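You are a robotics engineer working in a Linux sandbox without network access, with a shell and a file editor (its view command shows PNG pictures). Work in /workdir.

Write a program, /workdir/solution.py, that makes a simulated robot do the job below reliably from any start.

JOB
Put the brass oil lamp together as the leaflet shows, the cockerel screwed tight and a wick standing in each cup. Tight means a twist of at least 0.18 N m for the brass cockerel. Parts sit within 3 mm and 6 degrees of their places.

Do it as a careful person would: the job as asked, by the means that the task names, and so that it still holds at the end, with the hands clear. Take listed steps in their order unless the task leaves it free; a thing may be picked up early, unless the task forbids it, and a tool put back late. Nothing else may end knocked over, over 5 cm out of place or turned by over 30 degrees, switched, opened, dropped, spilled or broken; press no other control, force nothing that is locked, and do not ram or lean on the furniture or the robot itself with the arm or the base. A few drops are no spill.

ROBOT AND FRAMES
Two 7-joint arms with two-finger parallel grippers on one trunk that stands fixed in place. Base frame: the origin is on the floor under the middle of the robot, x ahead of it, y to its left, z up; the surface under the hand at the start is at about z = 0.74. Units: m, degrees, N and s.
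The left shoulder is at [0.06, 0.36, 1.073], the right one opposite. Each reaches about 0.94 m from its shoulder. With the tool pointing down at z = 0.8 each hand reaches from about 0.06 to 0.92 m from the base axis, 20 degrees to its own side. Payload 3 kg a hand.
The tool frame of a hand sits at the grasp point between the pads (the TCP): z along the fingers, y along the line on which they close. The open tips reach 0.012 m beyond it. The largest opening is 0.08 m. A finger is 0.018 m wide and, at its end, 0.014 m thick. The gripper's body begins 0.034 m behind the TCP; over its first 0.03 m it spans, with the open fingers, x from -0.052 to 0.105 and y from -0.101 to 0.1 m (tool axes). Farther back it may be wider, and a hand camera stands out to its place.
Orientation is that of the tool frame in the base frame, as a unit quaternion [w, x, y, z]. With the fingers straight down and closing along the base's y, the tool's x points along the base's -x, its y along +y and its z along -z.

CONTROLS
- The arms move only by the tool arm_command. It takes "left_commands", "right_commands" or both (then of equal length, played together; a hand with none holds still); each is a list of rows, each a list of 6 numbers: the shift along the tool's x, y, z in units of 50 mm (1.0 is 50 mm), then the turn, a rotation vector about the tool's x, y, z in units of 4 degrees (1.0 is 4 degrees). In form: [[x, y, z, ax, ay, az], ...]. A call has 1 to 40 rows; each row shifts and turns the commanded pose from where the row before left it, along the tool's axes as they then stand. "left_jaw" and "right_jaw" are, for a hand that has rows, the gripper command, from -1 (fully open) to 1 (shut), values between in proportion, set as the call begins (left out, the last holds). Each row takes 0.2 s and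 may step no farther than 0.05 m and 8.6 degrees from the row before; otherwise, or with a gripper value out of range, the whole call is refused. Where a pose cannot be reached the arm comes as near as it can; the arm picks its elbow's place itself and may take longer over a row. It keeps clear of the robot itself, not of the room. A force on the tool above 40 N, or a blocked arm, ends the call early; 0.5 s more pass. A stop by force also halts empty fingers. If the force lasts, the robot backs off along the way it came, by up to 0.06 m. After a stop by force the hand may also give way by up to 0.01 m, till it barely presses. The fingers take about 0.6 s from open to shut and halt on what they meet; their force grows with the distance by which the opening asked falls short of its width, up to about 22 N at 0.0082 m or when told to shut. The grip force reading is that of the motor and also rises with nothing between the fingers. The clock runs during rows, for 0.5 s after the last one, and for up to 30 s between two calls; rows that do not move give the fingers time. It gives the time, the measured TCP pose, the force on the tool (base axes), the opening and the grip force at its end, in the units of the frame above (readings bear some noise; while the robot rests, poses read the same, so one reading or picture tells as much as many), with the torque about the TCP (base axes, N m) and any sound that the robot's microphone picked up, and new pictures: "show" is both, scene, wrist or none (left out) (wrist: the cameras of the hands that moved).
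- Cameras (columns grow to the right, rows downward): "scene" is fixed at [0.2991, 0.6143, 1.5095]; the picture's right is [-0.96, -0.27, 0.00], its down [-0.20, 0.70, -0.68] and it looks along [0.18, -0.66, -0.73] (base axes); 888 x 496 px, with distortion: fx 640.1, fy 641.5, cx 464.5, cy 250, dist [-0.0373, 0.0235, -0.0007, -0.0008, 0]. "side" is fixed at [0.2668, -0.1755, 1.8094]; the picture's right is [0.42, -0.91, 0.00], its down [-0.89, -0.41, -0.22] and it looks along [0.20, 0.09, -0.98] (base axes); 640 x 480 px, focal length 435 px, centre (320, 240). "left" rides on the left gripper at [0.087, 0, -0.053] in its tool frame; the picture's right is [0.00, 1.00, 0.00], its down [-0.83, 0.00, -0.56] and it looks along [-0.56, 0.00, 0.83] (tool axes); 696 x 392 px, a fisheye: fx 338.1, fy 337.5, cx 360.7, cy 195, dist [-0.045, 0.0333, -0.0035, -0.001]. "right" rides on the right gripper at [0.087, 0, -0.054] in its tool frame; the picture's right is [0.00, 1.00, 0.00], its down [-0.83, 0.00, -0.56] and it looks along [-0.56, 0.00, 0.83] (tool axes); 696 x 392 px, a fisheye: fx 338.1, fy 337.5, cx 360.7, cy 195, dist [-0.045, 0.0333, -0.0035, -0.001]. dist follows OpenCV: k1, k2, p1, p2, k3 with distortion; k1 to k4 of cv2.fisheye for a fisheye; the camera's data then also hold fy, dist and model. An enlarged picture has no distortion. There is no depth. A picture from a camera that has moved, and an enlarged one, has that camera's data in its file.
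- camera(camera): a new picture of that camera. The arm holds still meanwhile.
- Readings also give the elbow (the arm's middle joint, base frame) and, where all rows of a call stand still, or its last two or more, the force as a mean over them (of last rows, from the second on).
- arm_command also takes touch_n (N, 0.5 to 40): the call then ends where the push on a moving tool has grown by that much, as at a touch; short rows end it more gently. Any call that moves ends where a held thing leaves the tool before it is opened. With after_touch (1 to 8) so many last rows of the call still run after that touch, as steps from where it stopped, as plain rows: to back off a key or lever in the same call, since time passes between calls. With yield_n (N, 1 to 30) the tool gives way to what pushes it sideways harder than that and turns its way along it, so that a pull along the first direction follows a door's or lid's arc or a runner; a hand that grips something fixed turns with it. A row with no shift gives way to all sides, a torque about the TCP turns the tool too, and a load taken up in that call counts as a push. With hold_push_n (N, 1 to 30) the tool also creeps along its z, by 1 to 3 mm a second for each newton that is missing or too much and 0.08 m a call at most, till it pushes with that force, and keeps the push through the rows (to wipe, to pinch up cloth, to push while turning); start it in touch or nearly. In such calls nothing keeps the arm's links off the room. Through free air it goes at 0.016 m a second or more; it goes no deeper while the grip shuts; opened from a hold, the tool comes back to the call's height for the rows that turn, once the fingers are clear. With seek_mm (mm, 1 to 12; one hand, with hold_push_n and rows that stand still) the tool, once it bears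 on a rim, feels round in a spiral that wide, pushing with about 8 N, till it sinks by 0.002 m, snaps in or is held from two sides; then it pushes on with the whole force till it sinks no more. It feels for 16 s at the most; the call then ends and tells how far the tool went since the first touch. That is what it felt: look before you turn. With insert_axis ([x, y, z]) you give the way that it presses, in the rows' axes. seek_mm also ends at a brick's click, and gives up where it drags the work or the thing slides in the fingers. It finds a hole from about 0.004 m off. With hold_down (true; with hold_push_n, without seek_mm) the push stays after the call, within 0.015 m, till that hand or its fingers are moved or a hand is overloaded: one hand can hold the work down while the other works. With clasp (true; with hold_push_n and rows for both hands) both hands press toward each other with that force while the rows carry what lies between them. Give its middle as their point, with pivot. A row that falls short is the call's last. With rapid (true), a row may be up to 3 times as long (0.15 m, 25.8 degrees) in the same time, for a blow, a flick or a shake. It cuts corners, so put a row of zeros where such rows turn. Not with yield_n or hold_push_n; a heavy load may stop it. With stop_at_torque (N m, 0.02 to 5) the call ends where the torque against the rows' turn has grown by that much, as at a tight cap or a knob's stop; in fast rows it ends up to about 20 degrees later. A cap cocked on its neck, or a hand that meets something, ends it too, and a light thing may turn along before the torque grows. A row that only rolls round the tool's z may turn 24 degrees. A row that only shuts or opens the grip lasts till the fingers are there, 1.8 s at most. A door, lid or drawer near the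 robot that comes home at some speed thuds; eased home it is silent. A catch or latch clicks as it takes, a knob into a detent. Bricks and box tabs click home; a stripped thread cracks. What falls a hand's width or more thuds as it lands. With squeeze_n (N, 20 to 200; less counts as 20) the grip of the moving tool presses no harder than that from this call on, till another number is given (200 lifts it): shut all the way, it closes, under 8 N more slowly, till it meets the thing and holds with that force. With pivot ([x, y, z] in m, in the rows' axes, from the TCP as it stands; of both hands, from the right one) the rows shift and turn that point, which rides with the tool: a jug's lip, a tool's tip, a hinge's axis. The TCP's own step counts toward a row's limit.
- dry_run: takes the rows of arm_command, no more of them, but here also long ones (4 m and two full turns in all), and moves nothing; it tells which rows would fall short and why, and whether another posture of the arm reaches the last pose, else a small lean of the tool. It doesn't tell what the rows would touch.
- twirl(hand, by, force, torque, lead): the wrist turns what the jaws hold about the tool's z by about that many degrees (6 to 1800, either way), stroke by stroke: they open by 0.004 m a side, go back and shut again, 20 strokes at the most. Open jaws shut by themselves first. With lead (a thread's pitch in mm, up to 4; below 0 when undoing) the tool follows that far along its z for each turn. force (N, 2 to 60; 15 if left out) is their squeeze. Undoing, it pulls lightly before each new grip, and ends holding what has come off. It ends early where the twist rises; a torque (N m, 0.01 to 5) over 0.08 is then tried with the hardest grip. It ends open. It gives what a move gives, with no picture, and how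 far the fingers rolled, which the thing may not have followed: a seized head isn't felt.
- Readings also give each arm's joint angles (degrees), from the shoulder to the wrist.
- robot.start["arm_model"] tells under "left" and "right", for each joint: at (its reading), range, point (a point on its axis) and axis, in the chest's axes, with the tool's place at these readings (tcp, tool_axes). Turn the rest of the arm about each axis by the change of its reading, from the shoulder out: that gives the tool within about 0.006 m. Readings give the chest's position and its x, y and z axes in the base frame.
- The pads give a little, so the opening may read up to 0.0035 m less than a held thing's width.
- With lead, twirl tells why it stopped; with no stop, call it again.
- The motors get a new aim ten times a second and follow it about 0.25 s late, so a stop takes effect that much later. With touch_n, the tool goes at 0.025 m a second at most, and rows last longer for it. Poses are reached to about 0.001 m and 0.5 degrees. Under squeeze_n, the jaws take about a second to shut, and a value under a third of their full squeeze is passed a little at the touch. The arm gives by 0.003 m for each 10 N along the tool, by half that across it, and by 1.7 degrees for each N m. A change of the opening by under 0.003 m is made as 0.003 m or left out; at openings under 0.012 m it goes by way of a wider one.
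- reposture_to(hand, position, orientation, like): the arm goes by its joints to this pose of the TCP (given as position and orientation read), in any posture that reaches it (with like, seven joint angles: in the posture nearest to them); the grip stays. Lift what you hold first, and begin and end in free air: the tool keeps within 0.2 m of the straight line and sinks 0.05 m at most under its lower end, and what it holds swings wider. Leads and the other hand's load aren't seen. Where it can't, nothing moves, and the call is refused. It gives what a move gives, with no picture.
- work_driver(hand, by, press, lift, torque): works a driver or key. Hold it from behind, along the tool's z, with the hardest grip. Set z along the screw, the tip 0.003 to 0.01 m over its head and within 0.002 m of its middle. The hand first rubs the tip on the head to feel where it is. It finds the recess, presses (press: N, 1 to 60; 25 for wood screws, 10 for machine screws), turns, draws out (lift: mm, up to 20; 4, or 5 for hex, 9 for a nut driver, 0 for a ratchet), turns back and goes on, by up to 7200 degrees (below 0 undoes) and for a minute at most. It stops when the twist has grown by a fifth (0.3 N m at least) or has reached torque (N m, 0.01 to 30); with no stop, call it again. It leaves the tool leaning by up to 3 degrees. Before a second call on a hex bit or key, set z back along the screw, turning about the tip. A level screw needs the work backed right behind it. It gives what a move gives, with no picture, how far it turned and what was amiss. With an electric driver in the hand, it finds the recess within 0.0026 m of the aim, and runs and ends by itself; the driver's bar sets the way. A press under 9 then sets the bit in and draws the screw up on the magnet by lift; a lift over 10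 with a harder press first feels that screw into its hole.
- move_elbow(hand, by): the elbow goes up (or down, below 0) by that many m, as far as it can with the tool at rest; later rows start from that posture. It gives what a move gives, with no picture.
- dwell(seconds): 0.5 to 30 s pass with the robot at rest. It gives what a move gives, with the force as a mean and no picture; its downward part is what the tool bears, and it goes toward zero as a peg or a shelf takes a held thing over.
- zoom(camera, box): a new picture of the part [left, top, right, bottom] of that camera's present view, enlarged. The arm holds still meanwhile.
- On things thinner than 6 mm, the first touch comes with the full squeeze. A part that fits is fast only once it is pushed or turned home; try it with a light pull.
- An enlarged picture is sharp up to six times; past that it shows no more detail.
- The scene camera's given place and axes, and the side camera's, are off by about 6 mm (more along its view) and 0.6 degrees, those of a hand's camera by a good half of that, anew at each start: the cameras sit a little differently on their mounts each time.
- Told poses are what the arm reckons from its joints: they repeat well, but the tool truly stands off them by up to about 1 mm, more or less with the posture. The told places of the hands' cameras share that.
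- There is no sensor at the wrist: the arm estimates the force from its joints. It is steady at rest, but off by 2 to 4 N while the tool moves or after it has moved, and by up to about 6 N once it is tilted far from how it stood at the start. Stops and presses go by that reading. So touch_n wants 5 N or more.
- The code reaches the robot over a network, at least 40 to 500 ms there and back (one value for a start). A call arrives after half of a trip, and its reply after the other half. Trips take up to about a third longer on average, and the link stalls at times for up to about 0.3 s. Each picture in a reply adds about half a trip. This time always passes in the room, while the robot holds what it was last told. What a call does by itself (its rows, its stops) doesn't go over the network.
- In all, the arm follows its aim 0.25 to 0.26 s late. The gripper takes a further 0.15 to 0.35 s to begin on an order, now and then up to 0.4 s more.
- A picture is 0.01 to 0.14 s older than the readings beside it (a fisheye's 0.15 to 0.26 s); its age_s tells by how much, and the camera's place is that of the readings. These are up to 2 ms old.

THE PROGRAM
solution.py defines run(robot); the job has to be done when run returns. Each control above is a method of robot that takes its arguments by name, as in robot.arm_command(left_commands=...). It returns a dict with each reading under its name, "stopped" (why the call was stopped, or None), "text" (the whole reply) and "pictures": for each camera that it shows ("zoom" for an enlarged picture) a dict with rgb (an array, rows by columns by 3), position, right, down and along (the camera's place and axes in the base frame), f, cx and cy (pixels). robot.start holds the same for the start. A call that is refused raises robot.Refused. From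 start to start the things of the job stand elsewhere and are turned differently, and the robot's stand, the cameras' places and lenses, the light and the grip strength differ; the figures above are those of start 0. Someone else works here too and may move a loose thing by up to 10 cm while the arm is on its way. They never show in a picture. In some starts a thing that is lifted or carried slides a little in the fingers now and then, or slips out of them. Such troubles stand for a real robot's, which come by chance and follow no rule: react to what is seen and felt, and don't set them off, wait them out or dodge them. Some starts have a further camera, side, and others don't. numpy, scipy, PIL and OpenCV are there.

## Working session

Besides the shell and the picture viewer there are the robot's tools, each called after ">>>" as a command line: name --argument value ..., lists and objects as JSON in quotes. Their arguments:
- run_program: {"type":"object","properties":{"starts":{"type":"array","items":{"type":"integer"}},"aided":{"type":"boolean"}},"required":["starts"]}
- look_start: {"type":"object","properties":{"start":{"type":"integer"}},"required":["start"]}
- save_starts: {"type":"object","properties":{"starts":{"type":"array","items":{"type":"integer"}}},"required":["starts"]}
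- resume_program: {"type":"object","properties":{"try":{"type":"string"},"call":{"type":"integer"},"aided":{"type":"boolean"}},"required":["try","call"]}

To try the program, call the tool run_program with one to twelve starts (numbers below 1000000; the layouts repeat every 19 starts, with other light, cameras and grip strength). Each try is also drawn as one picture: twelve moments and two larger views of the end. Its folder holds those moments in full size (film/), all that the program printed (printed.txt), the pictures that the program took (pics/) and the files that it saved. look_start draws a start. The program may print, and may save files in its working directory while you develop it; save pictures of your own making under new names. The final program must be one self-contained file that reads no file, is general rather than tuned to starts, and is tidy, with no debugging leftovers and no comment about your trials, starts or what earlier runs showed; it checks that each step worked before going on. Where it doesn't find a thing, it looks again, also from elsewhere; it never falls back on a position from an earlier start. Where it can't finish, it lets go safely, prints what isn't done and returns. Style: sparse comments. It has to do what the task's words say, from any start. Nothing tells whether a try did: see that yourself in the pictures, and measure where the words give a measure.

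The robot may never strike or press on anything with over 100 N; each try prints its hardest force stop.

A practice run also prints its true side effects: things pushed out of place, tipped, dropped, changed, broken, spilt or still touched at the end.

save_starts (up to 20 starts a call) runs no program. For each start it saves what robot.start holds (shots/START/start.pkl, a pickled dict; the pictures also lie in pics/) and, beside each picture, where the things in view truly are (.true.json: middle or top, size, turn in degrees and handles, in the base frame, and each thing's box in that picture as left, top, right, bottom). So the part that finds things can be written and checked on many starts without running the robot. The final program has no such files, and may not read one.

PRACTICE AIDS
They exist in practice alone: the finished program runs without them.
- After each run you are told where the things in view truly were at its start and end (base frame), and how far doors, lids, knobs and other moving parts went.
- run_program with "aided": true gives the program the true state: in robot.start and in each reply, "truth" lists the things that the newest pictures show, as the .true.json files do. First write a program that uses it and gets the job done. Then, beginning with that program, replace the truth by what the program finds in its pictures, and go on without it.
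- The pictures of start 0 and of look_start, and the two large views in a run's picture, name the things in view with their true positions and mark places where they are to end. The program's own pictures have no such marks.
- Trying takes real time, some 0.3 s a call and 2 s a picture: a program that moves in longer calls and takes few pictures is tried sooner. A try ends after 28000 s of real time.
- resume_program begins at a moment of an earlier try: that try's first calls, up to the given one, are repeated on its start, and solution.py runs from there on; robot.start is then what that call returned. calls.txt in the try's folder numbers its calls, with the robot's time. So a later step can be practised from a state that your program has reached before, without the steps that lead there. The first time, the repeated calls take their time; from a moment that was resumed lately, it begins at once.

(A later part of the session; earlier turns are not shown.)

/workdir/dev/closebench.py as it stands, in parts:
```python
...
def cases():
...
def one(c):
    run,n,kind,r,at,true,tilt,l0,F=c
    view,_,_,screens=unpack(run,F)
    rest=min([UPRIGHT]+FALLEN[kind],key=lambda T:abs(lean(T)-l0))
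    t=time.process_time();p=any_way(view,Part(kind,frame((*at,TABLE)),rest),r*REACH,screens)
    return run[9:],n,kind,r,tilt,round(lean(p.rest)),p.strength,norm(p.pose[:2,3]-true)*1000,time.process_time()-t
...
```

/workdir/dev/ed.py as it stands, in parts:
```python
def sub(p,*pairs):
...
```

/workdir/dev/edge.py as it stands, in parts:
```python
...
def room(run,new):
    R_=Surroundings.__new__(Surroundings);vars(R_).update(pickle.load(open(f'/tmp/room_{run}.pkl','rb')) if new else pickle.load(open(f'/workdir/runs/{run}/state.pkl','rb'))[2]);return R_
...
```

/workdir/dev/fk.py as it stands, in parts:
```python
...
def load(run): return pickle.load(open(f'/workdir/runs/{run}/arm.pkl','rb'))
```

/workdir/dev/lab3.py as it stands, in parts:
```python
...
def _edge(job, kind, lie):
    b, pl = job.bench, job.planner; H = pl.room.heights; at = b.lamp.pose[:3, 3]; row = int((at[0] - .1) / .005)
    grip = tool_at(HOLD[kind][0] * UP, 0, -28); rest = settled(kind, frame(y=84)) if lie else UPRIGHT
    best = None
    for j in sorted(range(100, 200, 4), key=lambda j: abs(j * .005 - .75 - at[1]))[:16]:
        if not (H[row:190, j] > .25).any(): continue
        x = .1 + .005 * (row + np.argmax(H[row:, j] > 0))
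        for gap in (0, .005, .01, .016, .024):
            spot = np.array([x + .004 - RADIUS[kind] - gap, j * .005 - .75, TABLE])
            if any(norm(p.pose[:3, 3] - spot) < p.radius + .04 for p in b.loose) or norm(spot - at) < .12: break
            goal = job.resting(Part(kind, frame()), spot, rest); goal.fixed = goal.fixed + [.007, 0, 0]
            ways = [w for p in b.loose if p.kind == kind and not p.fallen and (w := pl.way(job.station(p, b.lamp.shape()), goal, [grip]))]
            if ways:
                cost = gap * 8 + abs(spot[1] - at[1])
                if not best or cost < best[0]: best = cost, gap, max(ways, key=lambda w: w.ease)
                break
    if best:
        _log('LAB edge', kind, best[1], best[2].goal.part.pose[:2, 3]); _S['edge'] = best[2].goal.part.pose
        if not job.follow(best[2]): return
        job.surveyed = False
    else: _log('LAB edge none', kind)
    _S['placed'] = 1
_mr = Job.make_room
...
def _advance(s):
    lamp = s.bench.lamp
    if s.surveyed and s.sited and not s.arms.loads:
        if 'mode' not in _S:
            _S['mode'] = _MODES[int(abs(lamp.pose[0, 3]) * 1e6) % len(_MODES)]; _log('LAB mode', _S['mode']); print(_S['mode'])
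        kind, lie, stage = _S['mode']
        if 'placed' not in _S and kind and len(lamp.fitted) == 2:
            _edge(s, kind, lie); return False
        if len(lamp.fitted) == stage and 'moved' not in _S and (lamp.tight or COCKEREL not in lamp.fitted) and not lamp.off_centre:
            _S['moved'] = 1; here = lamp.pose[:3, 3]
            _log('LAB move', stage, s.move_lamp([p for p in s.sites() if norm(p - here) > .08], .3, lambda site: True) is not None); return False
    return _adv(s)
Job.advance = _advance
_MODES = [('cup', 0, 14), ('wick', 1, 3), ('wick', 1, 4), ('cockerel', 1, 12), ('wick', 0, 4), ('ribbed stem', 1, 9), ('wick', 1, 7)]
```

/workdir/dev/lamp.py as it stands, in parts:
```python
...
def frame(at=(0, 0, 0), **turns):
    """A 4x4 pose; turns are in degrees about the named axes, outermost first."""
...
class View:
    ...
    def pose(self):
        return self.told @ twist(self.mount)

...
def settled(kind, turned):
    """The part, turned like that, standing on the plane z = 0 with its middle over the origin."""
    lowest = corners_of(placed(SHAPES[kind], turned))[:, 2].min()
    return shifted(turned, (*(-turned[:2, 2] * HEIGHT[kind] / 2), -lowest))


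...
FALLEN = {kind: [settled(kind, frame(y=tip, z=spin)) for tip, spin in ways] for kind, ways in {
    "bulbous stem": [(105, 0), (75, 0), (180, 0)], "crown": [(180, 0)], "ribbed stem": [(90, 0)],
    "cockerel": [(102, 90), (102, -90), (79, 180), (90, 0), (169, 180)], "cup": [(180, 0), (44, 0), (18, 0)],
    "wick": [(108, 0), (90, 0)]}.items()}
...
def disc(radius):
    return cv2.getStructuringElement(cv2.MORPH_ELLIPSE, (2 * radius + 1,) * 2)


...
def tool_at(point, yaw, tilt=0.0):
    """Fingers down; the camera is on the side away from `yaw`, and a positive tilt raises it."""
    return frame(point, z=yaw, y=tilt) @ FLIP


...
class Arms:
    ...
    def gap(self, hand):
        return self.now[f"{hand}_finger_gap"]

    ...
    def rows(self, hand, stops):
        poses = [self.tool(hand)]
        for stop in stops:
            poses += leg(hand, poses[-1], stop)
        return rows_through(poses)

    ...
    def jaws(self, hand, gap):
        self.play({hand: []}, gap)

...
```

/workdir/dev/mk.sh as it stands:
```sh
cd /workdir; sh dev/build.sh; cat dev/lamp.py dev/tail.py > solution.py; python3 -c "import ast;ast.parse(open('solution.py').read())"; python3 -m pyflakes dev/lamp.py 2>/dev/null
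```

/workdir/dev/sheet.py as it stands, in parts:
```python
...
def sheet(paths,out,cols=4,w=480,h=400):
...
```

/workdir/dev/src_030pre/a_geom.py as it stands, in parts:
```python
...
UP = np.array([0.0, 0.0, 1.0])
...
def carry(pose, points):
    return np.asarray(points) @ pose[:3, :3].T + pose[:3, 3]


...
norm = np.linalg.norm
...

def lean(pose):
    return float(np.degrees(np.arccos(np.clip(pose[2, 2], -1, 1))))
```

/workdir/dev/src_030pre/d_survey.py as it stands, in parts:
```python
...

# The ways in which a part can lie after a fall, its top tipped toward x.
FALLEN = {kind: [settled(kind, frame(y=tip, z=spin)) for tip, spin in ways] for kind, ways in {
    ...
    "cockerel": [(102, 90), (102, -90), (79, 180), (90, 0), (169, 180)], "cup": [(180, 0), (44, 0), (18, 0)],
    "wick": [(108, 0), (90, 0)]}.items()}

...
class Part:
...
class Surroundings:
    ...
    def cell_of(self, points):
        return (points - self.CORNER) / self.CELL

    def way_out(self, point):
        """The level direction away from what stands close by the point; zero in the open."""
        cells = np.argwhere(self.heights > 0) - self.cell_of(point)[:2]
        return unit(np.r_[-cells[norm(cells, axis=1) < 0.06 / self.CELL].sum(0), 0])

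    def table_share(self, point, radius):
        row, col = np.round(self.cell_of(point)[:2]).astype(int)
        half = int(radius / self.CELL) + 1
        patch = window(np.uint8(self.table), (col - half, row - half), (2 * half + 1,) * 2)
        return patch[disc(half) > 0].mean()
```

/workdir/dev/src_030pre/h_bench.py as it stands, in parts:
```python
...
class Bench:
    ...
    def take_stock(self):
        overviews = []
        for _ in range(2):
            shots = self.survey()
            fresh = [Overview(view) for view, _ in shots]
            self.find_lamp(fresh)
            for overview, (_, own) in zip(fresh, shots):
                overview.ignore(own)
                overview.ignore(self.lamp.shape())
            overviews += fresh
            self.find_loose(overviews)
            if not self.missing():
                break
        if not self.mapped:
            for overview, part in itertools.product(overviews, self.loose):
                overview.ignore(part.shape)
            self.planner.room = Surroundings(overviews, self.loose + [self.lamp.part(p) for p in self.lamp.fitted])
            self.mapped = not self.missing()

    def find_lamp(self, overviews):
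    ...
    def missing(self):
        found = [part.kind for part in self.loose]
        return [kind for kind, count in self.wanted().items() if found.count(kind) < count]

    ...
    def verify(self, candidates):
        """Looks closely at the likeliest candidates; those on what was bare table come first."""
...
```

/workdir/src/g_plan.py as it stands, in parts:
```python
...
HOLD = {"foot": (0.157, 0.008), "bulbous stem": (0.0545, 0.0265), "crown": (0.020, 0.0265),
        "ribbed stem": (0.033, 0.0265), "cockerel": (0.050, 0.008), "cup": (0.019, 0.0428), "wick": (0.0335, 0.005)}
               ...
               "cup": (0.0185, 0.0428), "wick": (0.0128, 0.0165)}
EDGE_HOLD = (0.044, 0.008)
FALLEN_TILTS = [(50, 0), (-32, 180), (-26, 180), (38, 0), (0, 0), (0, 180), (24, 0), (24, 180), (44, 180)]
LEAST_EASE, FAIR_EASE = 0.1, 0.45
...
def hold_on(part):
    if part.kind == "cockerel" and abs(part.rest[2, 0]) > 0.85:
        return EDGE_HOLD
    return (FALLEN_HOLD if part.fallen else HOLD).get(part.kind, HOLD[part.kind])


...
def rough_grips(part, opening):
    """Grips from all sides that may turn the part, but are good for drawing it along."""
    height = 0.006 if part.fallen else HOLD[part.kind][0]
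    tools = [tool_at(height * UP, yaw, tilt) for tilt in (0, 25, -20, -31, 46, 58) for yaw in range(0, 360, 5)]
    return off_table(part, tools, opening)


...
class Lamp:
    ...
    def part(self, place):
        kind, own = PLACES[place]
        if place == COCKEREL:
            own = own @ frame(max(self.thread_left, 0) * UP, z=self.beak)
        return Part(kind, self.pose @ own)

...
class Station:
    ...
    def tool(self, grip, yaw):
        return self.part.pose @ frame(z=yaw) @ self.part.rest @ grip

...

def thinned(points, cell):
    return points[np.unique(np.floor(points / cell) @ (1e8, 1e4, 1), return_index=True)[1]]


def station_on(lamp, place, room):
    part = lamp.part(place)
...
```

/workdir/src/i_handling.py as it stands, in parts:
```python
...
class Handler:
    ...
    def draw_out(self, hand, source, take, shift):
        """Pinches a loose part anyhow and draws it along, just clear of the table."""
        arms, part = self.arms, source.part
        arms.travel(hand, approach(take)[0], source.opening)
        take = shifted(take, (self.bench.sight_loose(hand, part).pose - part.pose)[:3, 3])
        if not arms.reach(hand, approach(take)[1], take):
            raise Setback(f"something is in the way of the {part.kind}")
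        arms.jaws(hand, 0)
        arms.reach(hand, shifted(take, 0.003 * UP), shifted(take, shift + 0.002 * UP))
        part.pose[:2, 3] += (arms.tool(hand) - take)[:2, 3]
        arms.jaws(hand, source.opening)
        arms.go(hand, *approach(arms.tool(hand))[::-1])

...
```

```bash
cd /workdir; cat dev/closebench.py; cat dev/edge.py
```

```text
from show import *
import re,time,lamp
def cases():
    out=[]
    for f in sorted(glob.glob('/workdir/runs/021_start*/log.txt')):
        run=f.split('/')[-2];FF=fits(run);seen=set()
        for l in open(f):
            m=re.match(r'\[(\d+) .*close_look -> ([a-z ]+) r([\d.]+) from [\d.]+/(\d+) \(([-\d.]+),([-\d.]+)\) (\S+) err\(([-\d. ]+)\) tilt(\d+)',l)
            if not m: continue
            n,kind,r=int(m[1]),m[2],float(m[3]);C=[F for F in FF if F[0]==n]
            if not C: continue
            best=max(C,key=lambda F:F[2]);at=np.array([float(m[5]),float(m[6])])
            e=np.array(m[8].split(),float)[:2]/1000
            if m[7]=='None': true=at-e
            else:
                sh=inv(SHAPES[kind][0][1]);own=best[3]@best[7][0][1]@sh;true=carry(own,HEIGHT[kind]/2*UP)[:2]-e if kind!='crown' else own[:2,3]-e
            tilt=int(m[9]);d=norm(true-at)
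            if tilt==0 and d<.025 and (r<.015 and n%7): continue
            key=(kind,round(at[0],2),round(at[1],2),r);k=sum(1 for s in seen if s[:4]==key);seen.add(key+(n,))
            if k<3: out.append((run,n,kind,r,at,true,tilt if d<.035 else -1,int(m[4]),C[0]))
    return out
def one(c):
    run,n,kind,r,at,true,tilt,l0,F=c
    view,_,_,screens=unpack(run,F)
    rest=min([UPRIGHT]+FALLEN[kind],key=lambda T:abs(lean(T)-l0))
    t=time.process_time();p=any_way(view,Part(kind,frame((*at,TABLE)),rest),r*REACH,screens)
    return run[9:],n,kind,r,tilt,round(lean(p.rest)),p.strength,norm(p.pose[:2,3]-true)*1000,time.process_time()-t
REACH=1
if __name__=='__main__':
    from multiprocessing import Pool
    import collections
    C=[c for c in cases() if len(sys.argv)<2 or any(c[2].startswith(a) for a in sys.argv[1:])];D=collections.defaultdict(list)
    with Pool(2) as P:
        for run,n,kind,r,tilt,l,s,d,t in P.imap(one,C): D[kind[:4],tilt].append((s,f"{s:.2f}"[1:]+(f"/{l}" if l!=tilt and tilt>=0 else '')+(f"!{d:.0f}mm[{run}:{n}]" if d>3 and tilt>=0 else ''),t))
    for k in sorted(D): print(k,'%.1fs'%np.mean([v[2] for v in D[k]]),*[v[1] for v in sorted(D[k])][(-6 if k[1]<0 else 0):][:16])
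"""parts that came to rest against the leaflet: is there a first move?"""
import sys,re,collections; sys.path.insert(0,'/workdir/dev')
from mock import *
import lamp as L
CASES=[('cup',UPRIGHT),('cup',FALLEN['cup'][2]),('cup',FALLEN['cup'][0]),('wick',FALLEN['wick'][0]),('wick',UPRIGHT),('ribbed stem',FALLEN['ribbed stem'][0]),('bulbous stem',FALLEN['bulbous stem'][0]),('cockerel',FALLEN['cockerel'][0])]
def room(run,new):
    R_=Surroundings.__new__(Surroundings);vars(R_).update(pickle.load(open(f'/tmp/room_{run}.pkl','rb')) if new else pickle.load(open(f'/workdir/runs/{run}/state.pkl','rb'))[2]);return R_
def setup(run,ci,new,seed=0):
    kind,rest=CASES[ci];rng=np.random.default_rng(ci*1000+int(run[9:])+seed*77777)
    m=re.search(r'take ribbed.*place 3 \((\S+) (\S+) ',open(f'/workdir/runs/{run}/log.txt').read());at=np.array([float(m[1]),float(m[2]),TABLE])
    Rm=room(run,0);H=Rm.heights;row=int((at[0]-.1)/.005)
    cols=[j for j in range(90,215) if (H[row:190,j]>.25).any() and H[row,j]==0 and np.argmax(H[row:,j]>0)+row<165 and H[row+np.argmax(H[row:,j]>0)+8,j]>.07]
    if len(cols)<30: return None
    front=np.array([row+np.argmax(H[row:,j]>0) for j in cols])*.005+.1;ys=np.array(cols)*.005-.75
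    k,c=np.polyfit(ys,front,1);ok=abs(front-k*ys-c)<.012;k,c=np.polyfit(ys[ok],front[ok],1);y=rng.uniform(ys[ok].min()+.01,ys[ok].max()-.01)
    p=Part(kind,frame((0,y,TABLE),z=rng.uniform(0,360) if ci!=1 else rng.uniform(130,230)),rest);P=corners_of(p.shape)
    p.pose[0,3]=np.min(k*P[:,1]+c+(P[:,2]-TABLE)*.34-P[:,0])
    if apart(p.pose,frame(at))<.066+p.radius: return None
    job=Job(R);b=job.bench;job.planner.room=room(run,new);b.loose=[p]
    b.lamp=Lamp(frame(at,z=rng.uniform(0,72)))
    b.lamp.fitted=set(range([q for q,(kk,_) in enumerate(PLACES) if kk==kind][0]+(2 if kind in('cup','wick') else 0)))
    job.arms.make_way=lambda h:None;job.arms.reaches=lambda *a:True
    return job,p
def trial(a):
    s=setup(*a)
    if not s: return None
    job,p=s;out=[];job.follow=lambda w:out.append('way');job.handler.draw_out=lambda *x:out.append('draw')
    if not job.draw_out(p): out.append('none')
    return a,out[0],apart(p.pose,job.bench.lamp.pose),p.pose[:2,3].round(2)
if __name__=='__main__':
    from multiprocessing import Pool
    runs=[f.split('/')[-2] for f in sorted(glob.glob('/workdir/runs/02[36]_start*/state.pkl'))]
    for new in map(int,sys.argv[1]):
        D=collections.defaultdict(list)
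        with Pool(2) as P:
            for r in P.imap(trial,[(run,ci,new) for run in runs for ci in map(int,sys.argv[2] if len(sys.argv)>2 else range(8))]):
                if r: D[r[0][1]].append(r)
        for ci,rs in D.items(): print(new,CASES[ci][0],round(lean(CASES[ci][1])),dict(collections.Counter(r[1] for r in rs)),*[f"{r[0][0][9:]}:{r[2]:.2f}" for r in rs if r[1]=='none'],flush=True)
```

```bash
cd /workdir/dev; export OMP_NUM_THREADS=1; cat > cb2.py <<'E'
import closebench as cb, sys, glob, lamp
from closebench import *
_g=glob.glob
glob.glob=lambda p:_g(p.replace('021_start*','029_start*'))+_g(p) if 'log.txt' in p else _g(p)
C=[c for c in cases() if c[2]=='wick' and c[6]!=0]
neg=[c for c in C if c[6]<0];pos=[c for c in C if c[6] not in (-1,108,90)]+[c for c in C if c[6] in (108,90)][::6]
print(len(neg),len(pos),flush=True)
if len(sys.argv)>1: FALLEN['wick']+= [settled('wick',frame(y=float(t))) for t in sys.argv[1:]]
import collections;D=collections.defaultdict(list)
for c in pos+neg[::3]:
    run,n,kind,r,tilt,l,s,d,t=one(c)
    D[tilt].append((s,f"{s:.2f}"[1:]+(f"/{l}" if l!=tilt else '')+(f"!{d:.0f}mm[{run}:{n}]" if d>3 and tilt>=0 else ''),t))
for k in sorted(D): print(k,'%.1fs'%np.mean([v[2] for v in D[k]]),*[v[1] for v in sorted(D[k])][(-8 if k<0 else 0):][:16])
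E
time python3 cb2.py; time python3 cb2.py 135 50
```

```text
60 24
-1 3.7s .32/90 .32/90 .32/108 .33/90 .35/90 .39/108 .44/90 .62/90
64 3.9s .69/90 .70/90 .73/90 .75/108!4mm[106:252]
90 2.0s .82 .84!3mm[114:363] .90 .93 .93 .98
108 1.9s .77 .92 .93 .93 .94 .95 .96 .96
137 3.5s .54/112!5mm[115:655] .64/108!4mm[115:625] .68/90 .72/90 .72/90 .73/90
60 24
-1 7.4s .32/108 .33/90 .35/90 .44/90 .45/50 .48/50 .49/50 .62/90
64 7.6s .75/108!4mm[106:252] .81/50 .85/50 .86/60
90 2.0s .82 .84!3mm[114:363] .90 .93 .93 .98
108 2.1s .92/135!7mm[106:618] .92 .93 .93 .94 .95 .96 .96
137 5.7s .79/135 .80/135 .82/135 .82/135 .83/135 .86/135
real	2m20.219s
user	2m19.380s
sys	0m0.938s

real	4m4.067s
user	4m2.608s
sys	0m1.409s
```

```bash
cd /workdir; export OMP_NUM_THREADS=1; cat > /tmp/e.py <<'E'
import sys; sys.path.insert(0,'/workdir/dev')
from ed import sub
sub('src/d_survey.py',
('''# The ways in which a part can lie after a fall, its top tipped toward x.''','''# The ways in which a part can lie or lean after a fall, its top tipped toward x.'''),
('''"wick": [(108, 0), (90, 0)]}''','''"wick": [(108, 0), (90, 0), (135, 0), (50, 0)]}'''),
('''    def table_share(self''','''    def nooks(self):
        """Points of the table along the front edges of the leaflets."""
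        off = ndimage.distance_transform_edt(self.heights == 0)
        cells = np.argwhere(self.table & (np.abs(off - 2) < 0.5) & (ndimage.maximum_filter(self.heights, 31) > 0.15))
        points = thinned(np.insert(cells, 2, 0, axis=1) * self.CELL + self.CORNER, 0.03)
        return [point for point in points if self.way_out(point)[0] < -0.5]

    def table_share(self'''))
sub('src/g_plan.py',
('''def thinned(points, cell):
    return points[np.unique(np.floor(points / cell) @ (1e8, 1e4, 1), return_index=True)[1]]


''',''),
('''    height = 0.006 if part.fallen else HOLD[part.kind][0]
    tools = [tool_at(height * UP, yaw, tilt) for tilt in (0, 25, -20, -31, 46, 58) for yaw in range(0, 360, 5)]
''','''    point = hold_on(part)[0] * UP
    if part.fallen:
        point = (*carry(part.rest, WICK_BELLY * UP if part.kind == "wick" else point)[:2], 0.006)
    tools = [tool_at(point, yaw, tilt) for tilt in (0, 25, -20, -31, 46, 58) for yaw in range(0, 360, 5)]
'''),
('''EDGE_HOLD = (0.044, 0.008)
''','''EDGE_HOLD, WICK_BELLY = (0.044, 0.008), 0.008
'''))
sub('src/a_geom.py',
('''def lean(pose):''','''def thinned(points, cell):
    return points[np.unique(np.floor(points / cell) @ (1e8, 1e4, 1), return_index=True)[1]]


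def lean(pose):'''))
sub('src/h_bench.py',
('''            if not self.missing():
                break
        if not self.mapped:
''','''            if not self.missing():
                break
        if self.mapped and "wick" in self.missing():
            # From afar a wick does not show against a leaflet's white.
            self.verify([Part("wick", frame(point), FALLEN["wick"][0], 1 - 0.2 * norm(point - self.lamp.pose[:3, 3]))
                         for point in self.planner.room.nooks()])
        if not self.mapped:
'''))
sub('src/i_handling.py',
('''        part.pose[:2, 3] += (arms.tool(hand) - take)[:2, 3]
        arms.jaws(hand, source.opening)
''','''        if arms.gap(hand) > 0.002:
            part.pose[:2, 3] += (arms.tool(hand) - take)[:2, 3]
        arms.jaws(hand, source.opening)
'''))
E
python3 /tmp/e.py; sh dev/build.sh; cd dev; cat > t15.py <<'E'
from edge import *
import glob
ims=[]
for run in [f.split('/')[-2] for f in sorted(glob.glob('/workdir/runs/029_start*/state.pkl'))]:
    Rm=room(run,0);N=Rm.nooks()
    im=np.dstack([Rm.table*70+np.minimum(Rm.heights*900,185)]*3).astype(np.uint8)
    im=cv2.resize(im,None,fx=2,fy=2,interpolation=0)
    for p in N:
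        r,c=Rm.cell_of(p)[:2]*2+1;cv2.circle(im,(int(c),int(r)),3,(0,0,255),-1)
    print(run,len(N),np.round([Rm.table_share(p,.008) for p in N],1)); ims.append(im[::-1,::-1].copy())
from sheet import sheet
sheet(ims,'/workdir/dev/a.jpg',4,450,315)
E
python3 t15.py
```

```text
029_start108 58 [0.5 0.8 0.9 1.  1.  0.8 0.6 0.6 0.9 1.  1.  0.6 0.9 0.9 0.6 0.7 0.9 0.9
 0.6 0.9 0.6 0.8 0.9 0.8 0.9 0.9 1.  0.9 0.9 0.6 0.9 0.6 0.6 0.9 0.9 0.9
 0.7 0.7 0.9 0.8 0.8 0.9 0.9 0.9 0.9 1.  0.9 0.7 0.8 0.9 0.7 0.9 0.9 0.9
 0.9 0.9 0.9 0.6]
029_start112 59 [0.6 0.8 0.6 0.8 0.9 1.  1.  0.6 0.5 0.5 1.  0.9 0.8 0.9 0.9 0.7 0.9 0.7
 0.9 0.7 0.9 0.9 0.9 0.6 0.8 0.8 0.9 0.9 0.6 0.6 0.6 0.7 0.9 0.9 0.9 0.9
 0.6 0.8 0.7 0.6 0.8 0.9 0.9 0.9 0.9 0.5 0.9 0.9 0.9 0.9 0.9 1.  0.9 0.9
 0.9 0.9 0.8 0.8 0.5]
029_start114 52 [0.6 0.6 0.5 0.8 0.9 0.8 0.6 1.  1.  1.  0.8 0.9 0.8 0.9 0.9 0.9 0.9 0.9
 0.9 0.9 0.8 0.9 0.9 0.9 0.9 0.9 0.9 0.9 0.8 0.7 0.9 0.8 0.8 0.6 0.9 0.8
 0.8 0.9 0.6 0.6 0.9 0.9 0.9 0.9 0.9 0.4 0.9 0.9 0.9 0.8 0.6 0.5]
029_start115 65 [0.6 0.6 0.7 0.7 0.9 0.7 0.6 1.  1.  0.9 0.8 0.9 0.9 0.7 0.8 0.6 0.7 0.8
 0.9 0.8 0.6 0.8 0.6 0.9 0.4 0.9 0.9 0.8 0.9 0.8 0.9 0.8 0.7 0.8 1.  0.8
 0.9 1.  0.9 0.9 0.9 0.9 0.9 0.9 0.8 0.5 0.8 0.9 0.9 0.9 1.  0.9 0.6 0.9
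 0.9 0.9 0.9 0.9 0.9 0.9 0.9 0.9 0.9 0.9 0.2]
029_start119 55 [0.9 0.9 0.7 1.  1.  1.  1.  1.  0.9 0.9 0.9 0.9 1.  1.  1.  0.9 0.9 0.9
 0.9 0.2 1.  0.9 0.9 0.9 0.8 0.9 0.7 0.9 0.8 0.7 1.  0.8 0.9 0.9 0.8 0.9
 1.  0.9 0.7 0.6 0.9 0.7 0.9 0.9 0.5 0.5 0.4 0.5 0.6 0.9 0.7 0.8 0.7 0.6
 0.6]
029_start133 65 [0.5 0.8 0.8 0.9 0.7 1.  1.  0.8 0.6 0.8 0.8 0.9 0.6 1.  1.  0.9 0.9 0.9
 0.9 0.9 0.9 0.9 0.9 0.9 0.9 0.9 0.9 0.7 0.7 0.9 0.9 0.8 0.6 0.6 0.6 0.6
 0.6 0.8 0.7 0.9 0.8 0.9 0.9 0.9 0.8 0.9 0.9 0.8 0.6 0.7 0.8 0.9 0.9 0.9
 0.6 0.6 0.9 0.9 0.8 0.9 0.7 0.5 0.9 0.9 0.8]
029_start135 50 [0.6 0.9 0.9 0.5 0.7 0.6 0.5 0.6 0.7 0.8 0.9 0.6 0.9 0.5 0.9 0.6 0.9 0.9
 0.6 0.6 0.6 0.8 0.6 0.8 0.6 0.8 0.6 0.9 0.6 0.8 0.6 0.9 0.9 0.9 0.9 0.9
 0.9 0.8 0.9 0.8 1.  1.  0.9 0.9 0.9 0.9 0.9 0.9 0.9 0.6]
029_start139 55 [0.6 0.6 0.3 0.7 1.  0.8 1.  1.  1.  0.9 0.9 0.9 0.9 0.9 0.9 0.9 0.9 0.8
 0.9 0.9 0.8 0.8 0.6 0.7 0.5 0.9 0.8 1.  0.9 0.9 0.9 0.8 0.6 0.9 0.9 0.9
 0.9 0.9 0.5 0.9 0.9 0.9 0.8 0.6 0.9 0.8 0.8 0.9 0.8 0.6 0.7 0.6 0.7 0.6
 0.2]
```

View /workdir/dev/a.jpg

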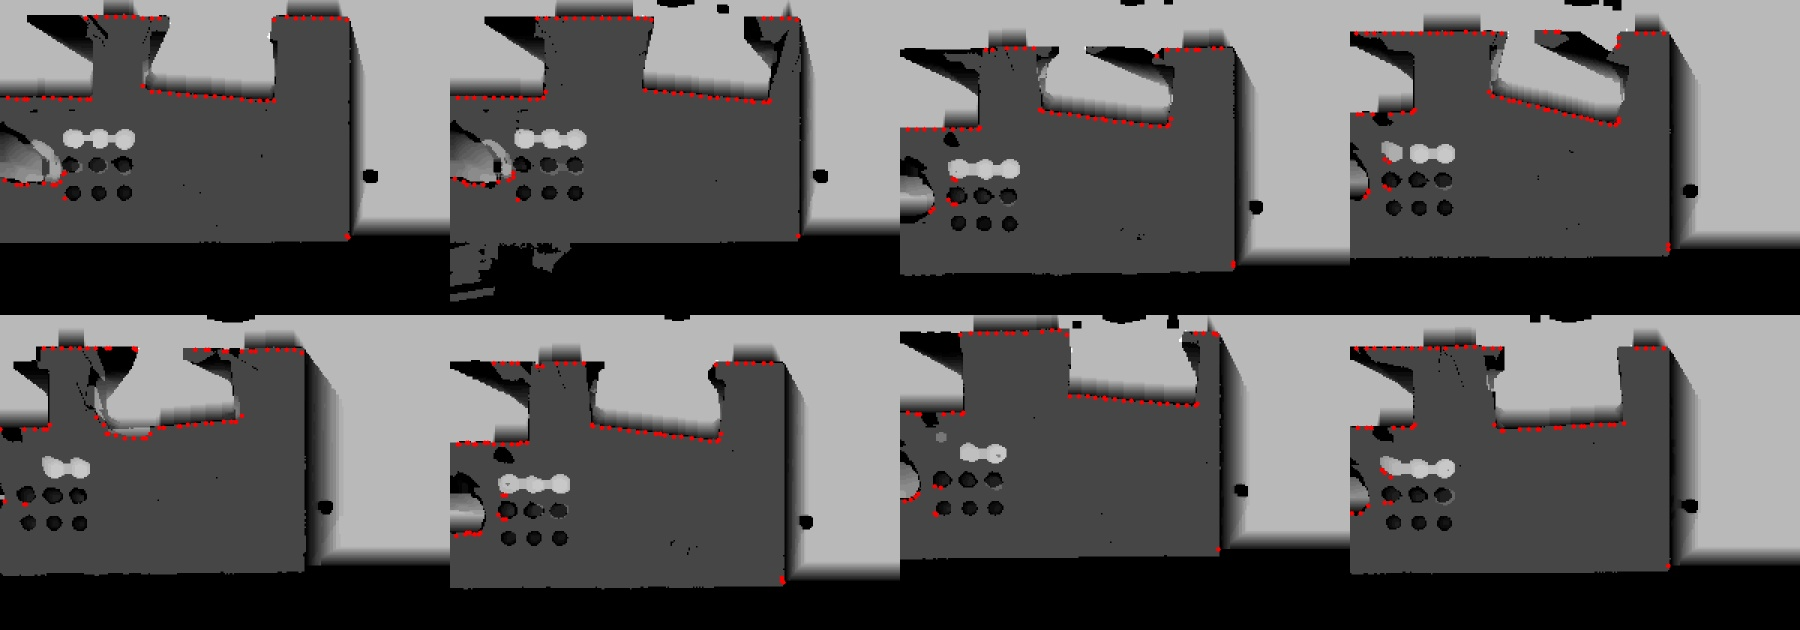

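```bash
cd /workdir; export OMP_NUM_THREADS=1; cat > /tmp/e.py <<'E'
import sys; sys.path.insert(0,'/workdir/dev')
from ed import sub
sub('src/d_survey.py',
(('''    def nooks(self):''','''    def table_share(self'''),'''    def nooks(self):
        """Points of the table along the front edges of the leaflets."""
        beside = ndimage.binary_dilation(self.heights > 0, disc(3)) & (ndimage.maximum_filter(self.heights, 31) > 0.15)
        cells = np.argwhere(beside & ndimage.binary_erosion(self.table, disc(2)))[::-1]
        points = thinned(np.insert(cells, 2, 0, axis=1) * self.CELL + self.CORNER, 0.03)
        return [point for point in points if point[0] < 0.97 and self.way_out(point)[0] < -0.5]

'''))
E
python3 /tmp/e.py; sh dev/build.sh; grep -n -A12 "def nooks" dev/lamp.py; cd dev; python3 t15.py | grep start | cut -c1-120
```

```text
625:    def nooks(self):
626-        """Points of the table along the front edges of the leaflets."""
627-        beside = ndimage.binary_dilation(self.heights > 0, disc(3)) & (ndimage.maximum_filter(self.heights, 31) > 0.15)
628-        cells = np.argwhere(beside & ndimage.binary_erosion(self.table, disc(2)))[::-1]
629-        points = thinned(np.insert(cells, 2, 0, axis=1) * self.CELL + self.CORNER, 0.03)
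630-        return [point for point in points if point[0] < 0.97 and self.way_out(point)[0] < -0.5]
631-
632-    def table_share(self, point, radius):
633-        row, col = np.round(self.cell_of(point)[:2]).astype(int)
634-        half = int(radius / self.CELL) + 1
635-        patch = window(np.uint8(self.table), (col - half, row - half), (2 * half + 1,) * 2)
636-        return patch[disc(half) > 0].mean()
637-
029_start108 27 [1. 1. 1. 1. 1. 1. 1. 1. 1. 1. 1. 1. 1. 1. 1. 1. 1. 1. 1. 1. 1. 1. 1. 1.
029_start112 25 [1. 1. 1. 1. 1. 1. 1. 1. 1. 1. 1. 1. 1. 1. 1. 1. 1. 1. 1. 1. 1. 1. 1. 1.
029_start114 28 [1. 1. 1. 1. 1. 1. 1. 1. 1. 1. 1. 1. 1. 1. 1. 1. 1. 1. 1. 1. 1. 1. 1. 1.
029_start115 23 [1. 1. 1. 1. 1. 1. 1. 1. 1. 1. 1. 1. 1. 1. 1. 1. 1. 1. 1. 1. 1. 1. 1.]
029_start119 28 [1. 1. 1. 1. 1. 1. 1. 1. 1. 1. 1. 1. 1. 1. 1. 1. 1. 1. 1. 1. 1. 1. 1. 1.
029_start133 29 [1. 1. 1. 1. 1. 1. 1. 1. 1. 1. 1. 1. 1. 1. 1. 1. 1. 1. 1. 1. 1. 1. 1. 1.
029_start135 13 [1. 1. 1. 1. 1. 1. 1. 1. 1. 1. 1. 1. 1.]
029_start139 19 [1. 1. 1. 1. 1. 1. 1. 1. 1. 1. 1. 1. 1. 1. 1. 1. 1. 1. 1.]
```

View /workdir/dev/a.jpg

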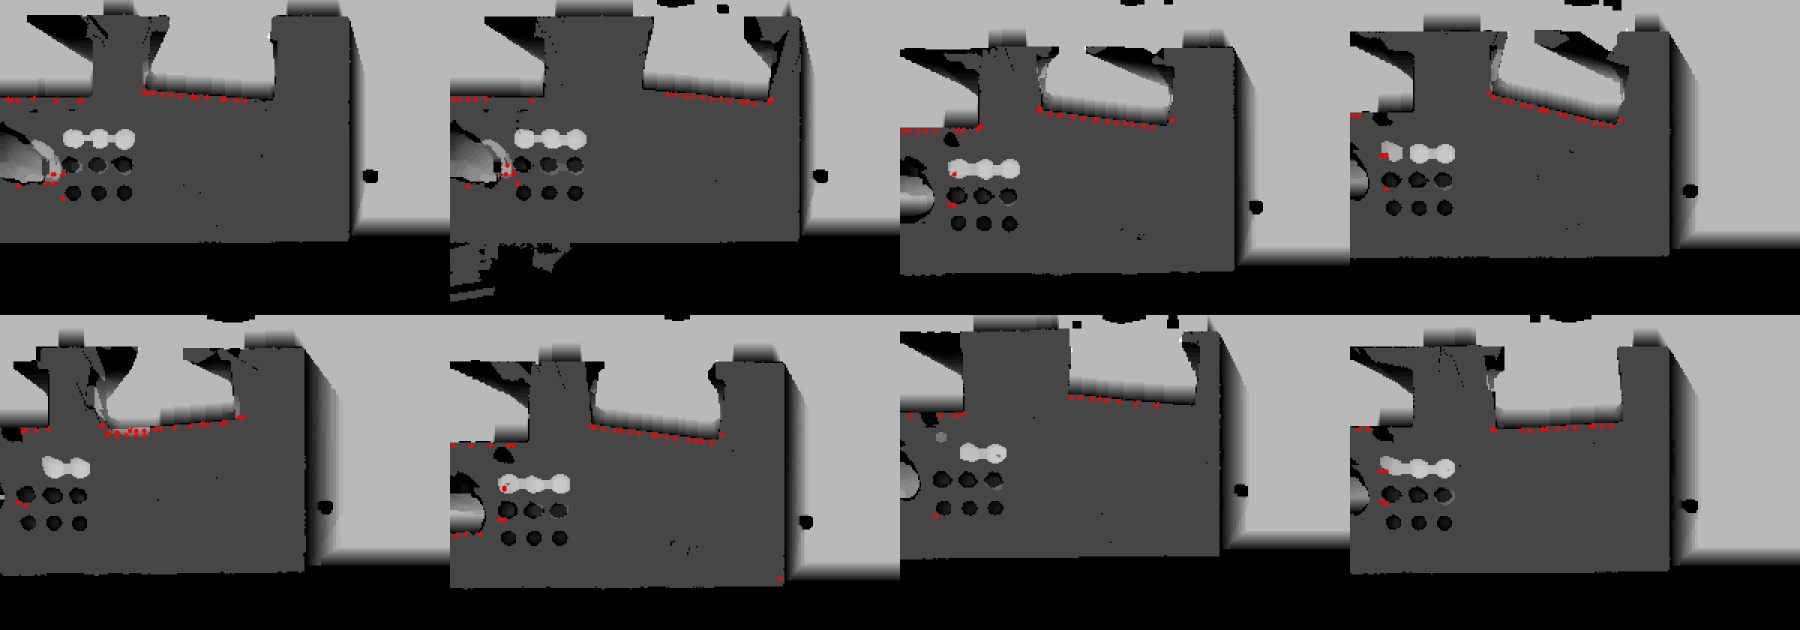

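```bash
cd /workdir; export OMP_NUM_THREADS=1; cat > /tmp/e.py <<'E'
import sys; sys.path.insert(0,'/workdir/dev')
from ed import sub
sub('src/d_survey.py',
(('''    def nooks(self):''','''    def table_share(self'''),'''    def nooks(self):
        """Points of the table just in front of the leaflets."""
        bare = ndimage.binary_erosion(self.table, disc(2)) & (np.cumsum(self.heights > 0.15, 0) == 0)
        cells = [(np.flatnonzero(rows)[-1], col, 0) for col, rows in enumerate(bare.T) if col % 6 == 0 and rows.any()]
        return [point for point in np.array(cells) * self.CELL + self.CORNER if point[0] < 0.97]

'''))
E
python3 /tmp/e.py; sh dev/build.sh; cd dev; python3 t15.py | grep start | cut -c1-20
```

```text
029_start108 24 [1. 
029_start112 24 [1. 
029_start114 25 [1. 
029_start115 22 [1. 
029_start119 20 [1. 
029_start133 27 [1. 
029_start135 22 [1. 
029_start139 21 [1. 
```

View /workdir/dev/a.jpg

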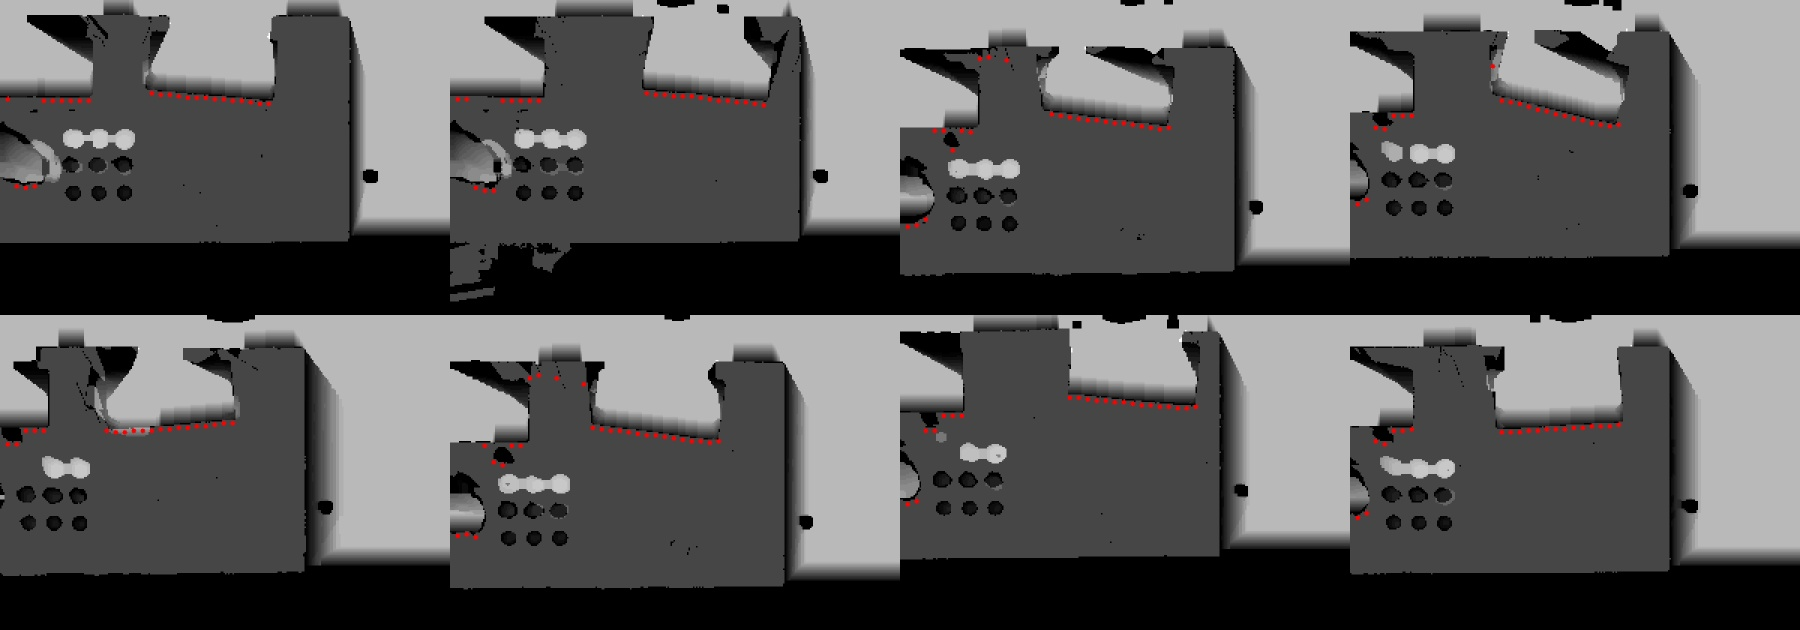

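```bash
cd /workdir; export OMP_NUM_THREADS=1; ls /tmp/room_* | wc -l; python3 - <<'E'
s=open('dev/lab3.py').read()
s=s.replace("_MODES[int(abs(lamp.pose[0, 3]) * 1e6) % len(_MODES)]","_MODES[min(_MODES, key=lambda k: norm(_S['first'][:2] - _FEET[k]))]")
s=s.replace("    lamp = s.bench.lamp\n    if s.surveyed and s.sited","    lamp = s.bench.lamp\n    if s.surveyed: _S.setdefault('first', lamp.pose[:3, 3].copy())\n    if s.surveyed and s.sited")
s=s.replace("        job.surveyed = False\n","        job.surveyed = False\n        if kind == 'wick': b.loose.pop()\n")
s=s[:s.index("_MODES = [")]
import pickle,sys;sys.path.insert(0,'dev')
from lamp import *
feet={k:tuple(float(round(v,3)) for v in pickle.load(open(f'dev/worlds/{k}.pkl','rb'))[0][:2,3]) for k in range(19)}
s+=f"_FEET = {feet}\n_MODES = {{13: ('wick', 1, 99), 1: ('wick', 1, 4), 0: ('wick', 1, 99), 17: ('cup', 0, 14), 5: ('cockerel', 1, 4), 6: ('ribbed stem', 1, 3), 2: ('cup', 0, 4), 14: ('wick', 0, 4)}}\n"
open('dev/lab4.py','w').write(s)
E
sh dev/mk.sh; cat dev/lab4.py >> solution.py; tail -22 solution.py | cut -c1-200; cd dev; nohup python3 edge4.py 30 > /tmp/edge4.txt 2>&1 &
```

```text
48
def _make_room(s):
    hid = [p for p in s.bench.loose if 'edge' in _S and apart(p.pose, _S['edge']) < .05]
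    for p in hid: s.bench.loose.remove(p)
    try: _mr(s)
    finally: s.bench.loose += hid
Job.make_room = _make_room
def _advance(s):
    lamp = s.bench.lamp
    if s.surveyed: _S.setdefault('first', lamp.pose[:3, 3].copy())
    if s.surveyed and s.sited and not s.arms.loads:
        if 'mode' not in _S:
            _S['mode'] = _MODES[min(_MODES, key=lambda k: norm(_S['first'][:2] - _FEET[k]))]; _log('LAB mode', _S['mode']); print(_S['mode'])
        kind, lie, stage = _S['mode']
        if 'placed' not in _S and kind and len(lamp.fitted) == 2:
            _edge(s, kind, lie); return False
        if len(lamp.fitted) == stage and 'moved' not in _S and (lamp.tight or COCKEREL not in lamp.fitted) and not lamp.off_centre:
            _S['moved'] = 1; here = lamp.pose[:3, 3]
            _log('LAB move', stage, s.move_lamp([p for p in s.sites() if norm(p - here) > .08], .3, lambda site: True) is not None); return False
    return _adv(s)
Job.advance = _advance
_FEET = {0: (0.52, -0.006), 1: (0.565, 0.042), 2: (0.679, 0.056), 3: (0.435, -0.032), 4: (0.708, 0.115), 5: (0.564, 0.095), 6: (0.557, 0.044), 7: (0.661, -0.007), 8: (0.672, -0.027), 9: (0.756, 0.016)
_MODES = {13: ('wick', 1, 99), 1: ('wick', 1, 4), 0: ('wick', 1, 99), 17: ('cup', 0, 14), 5: ('cockerel', 1, 4), 6: ('ribbed stem', 1, 3), 2: ('cup', 0, 4), 14: ('wick', 0, 4)}
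```

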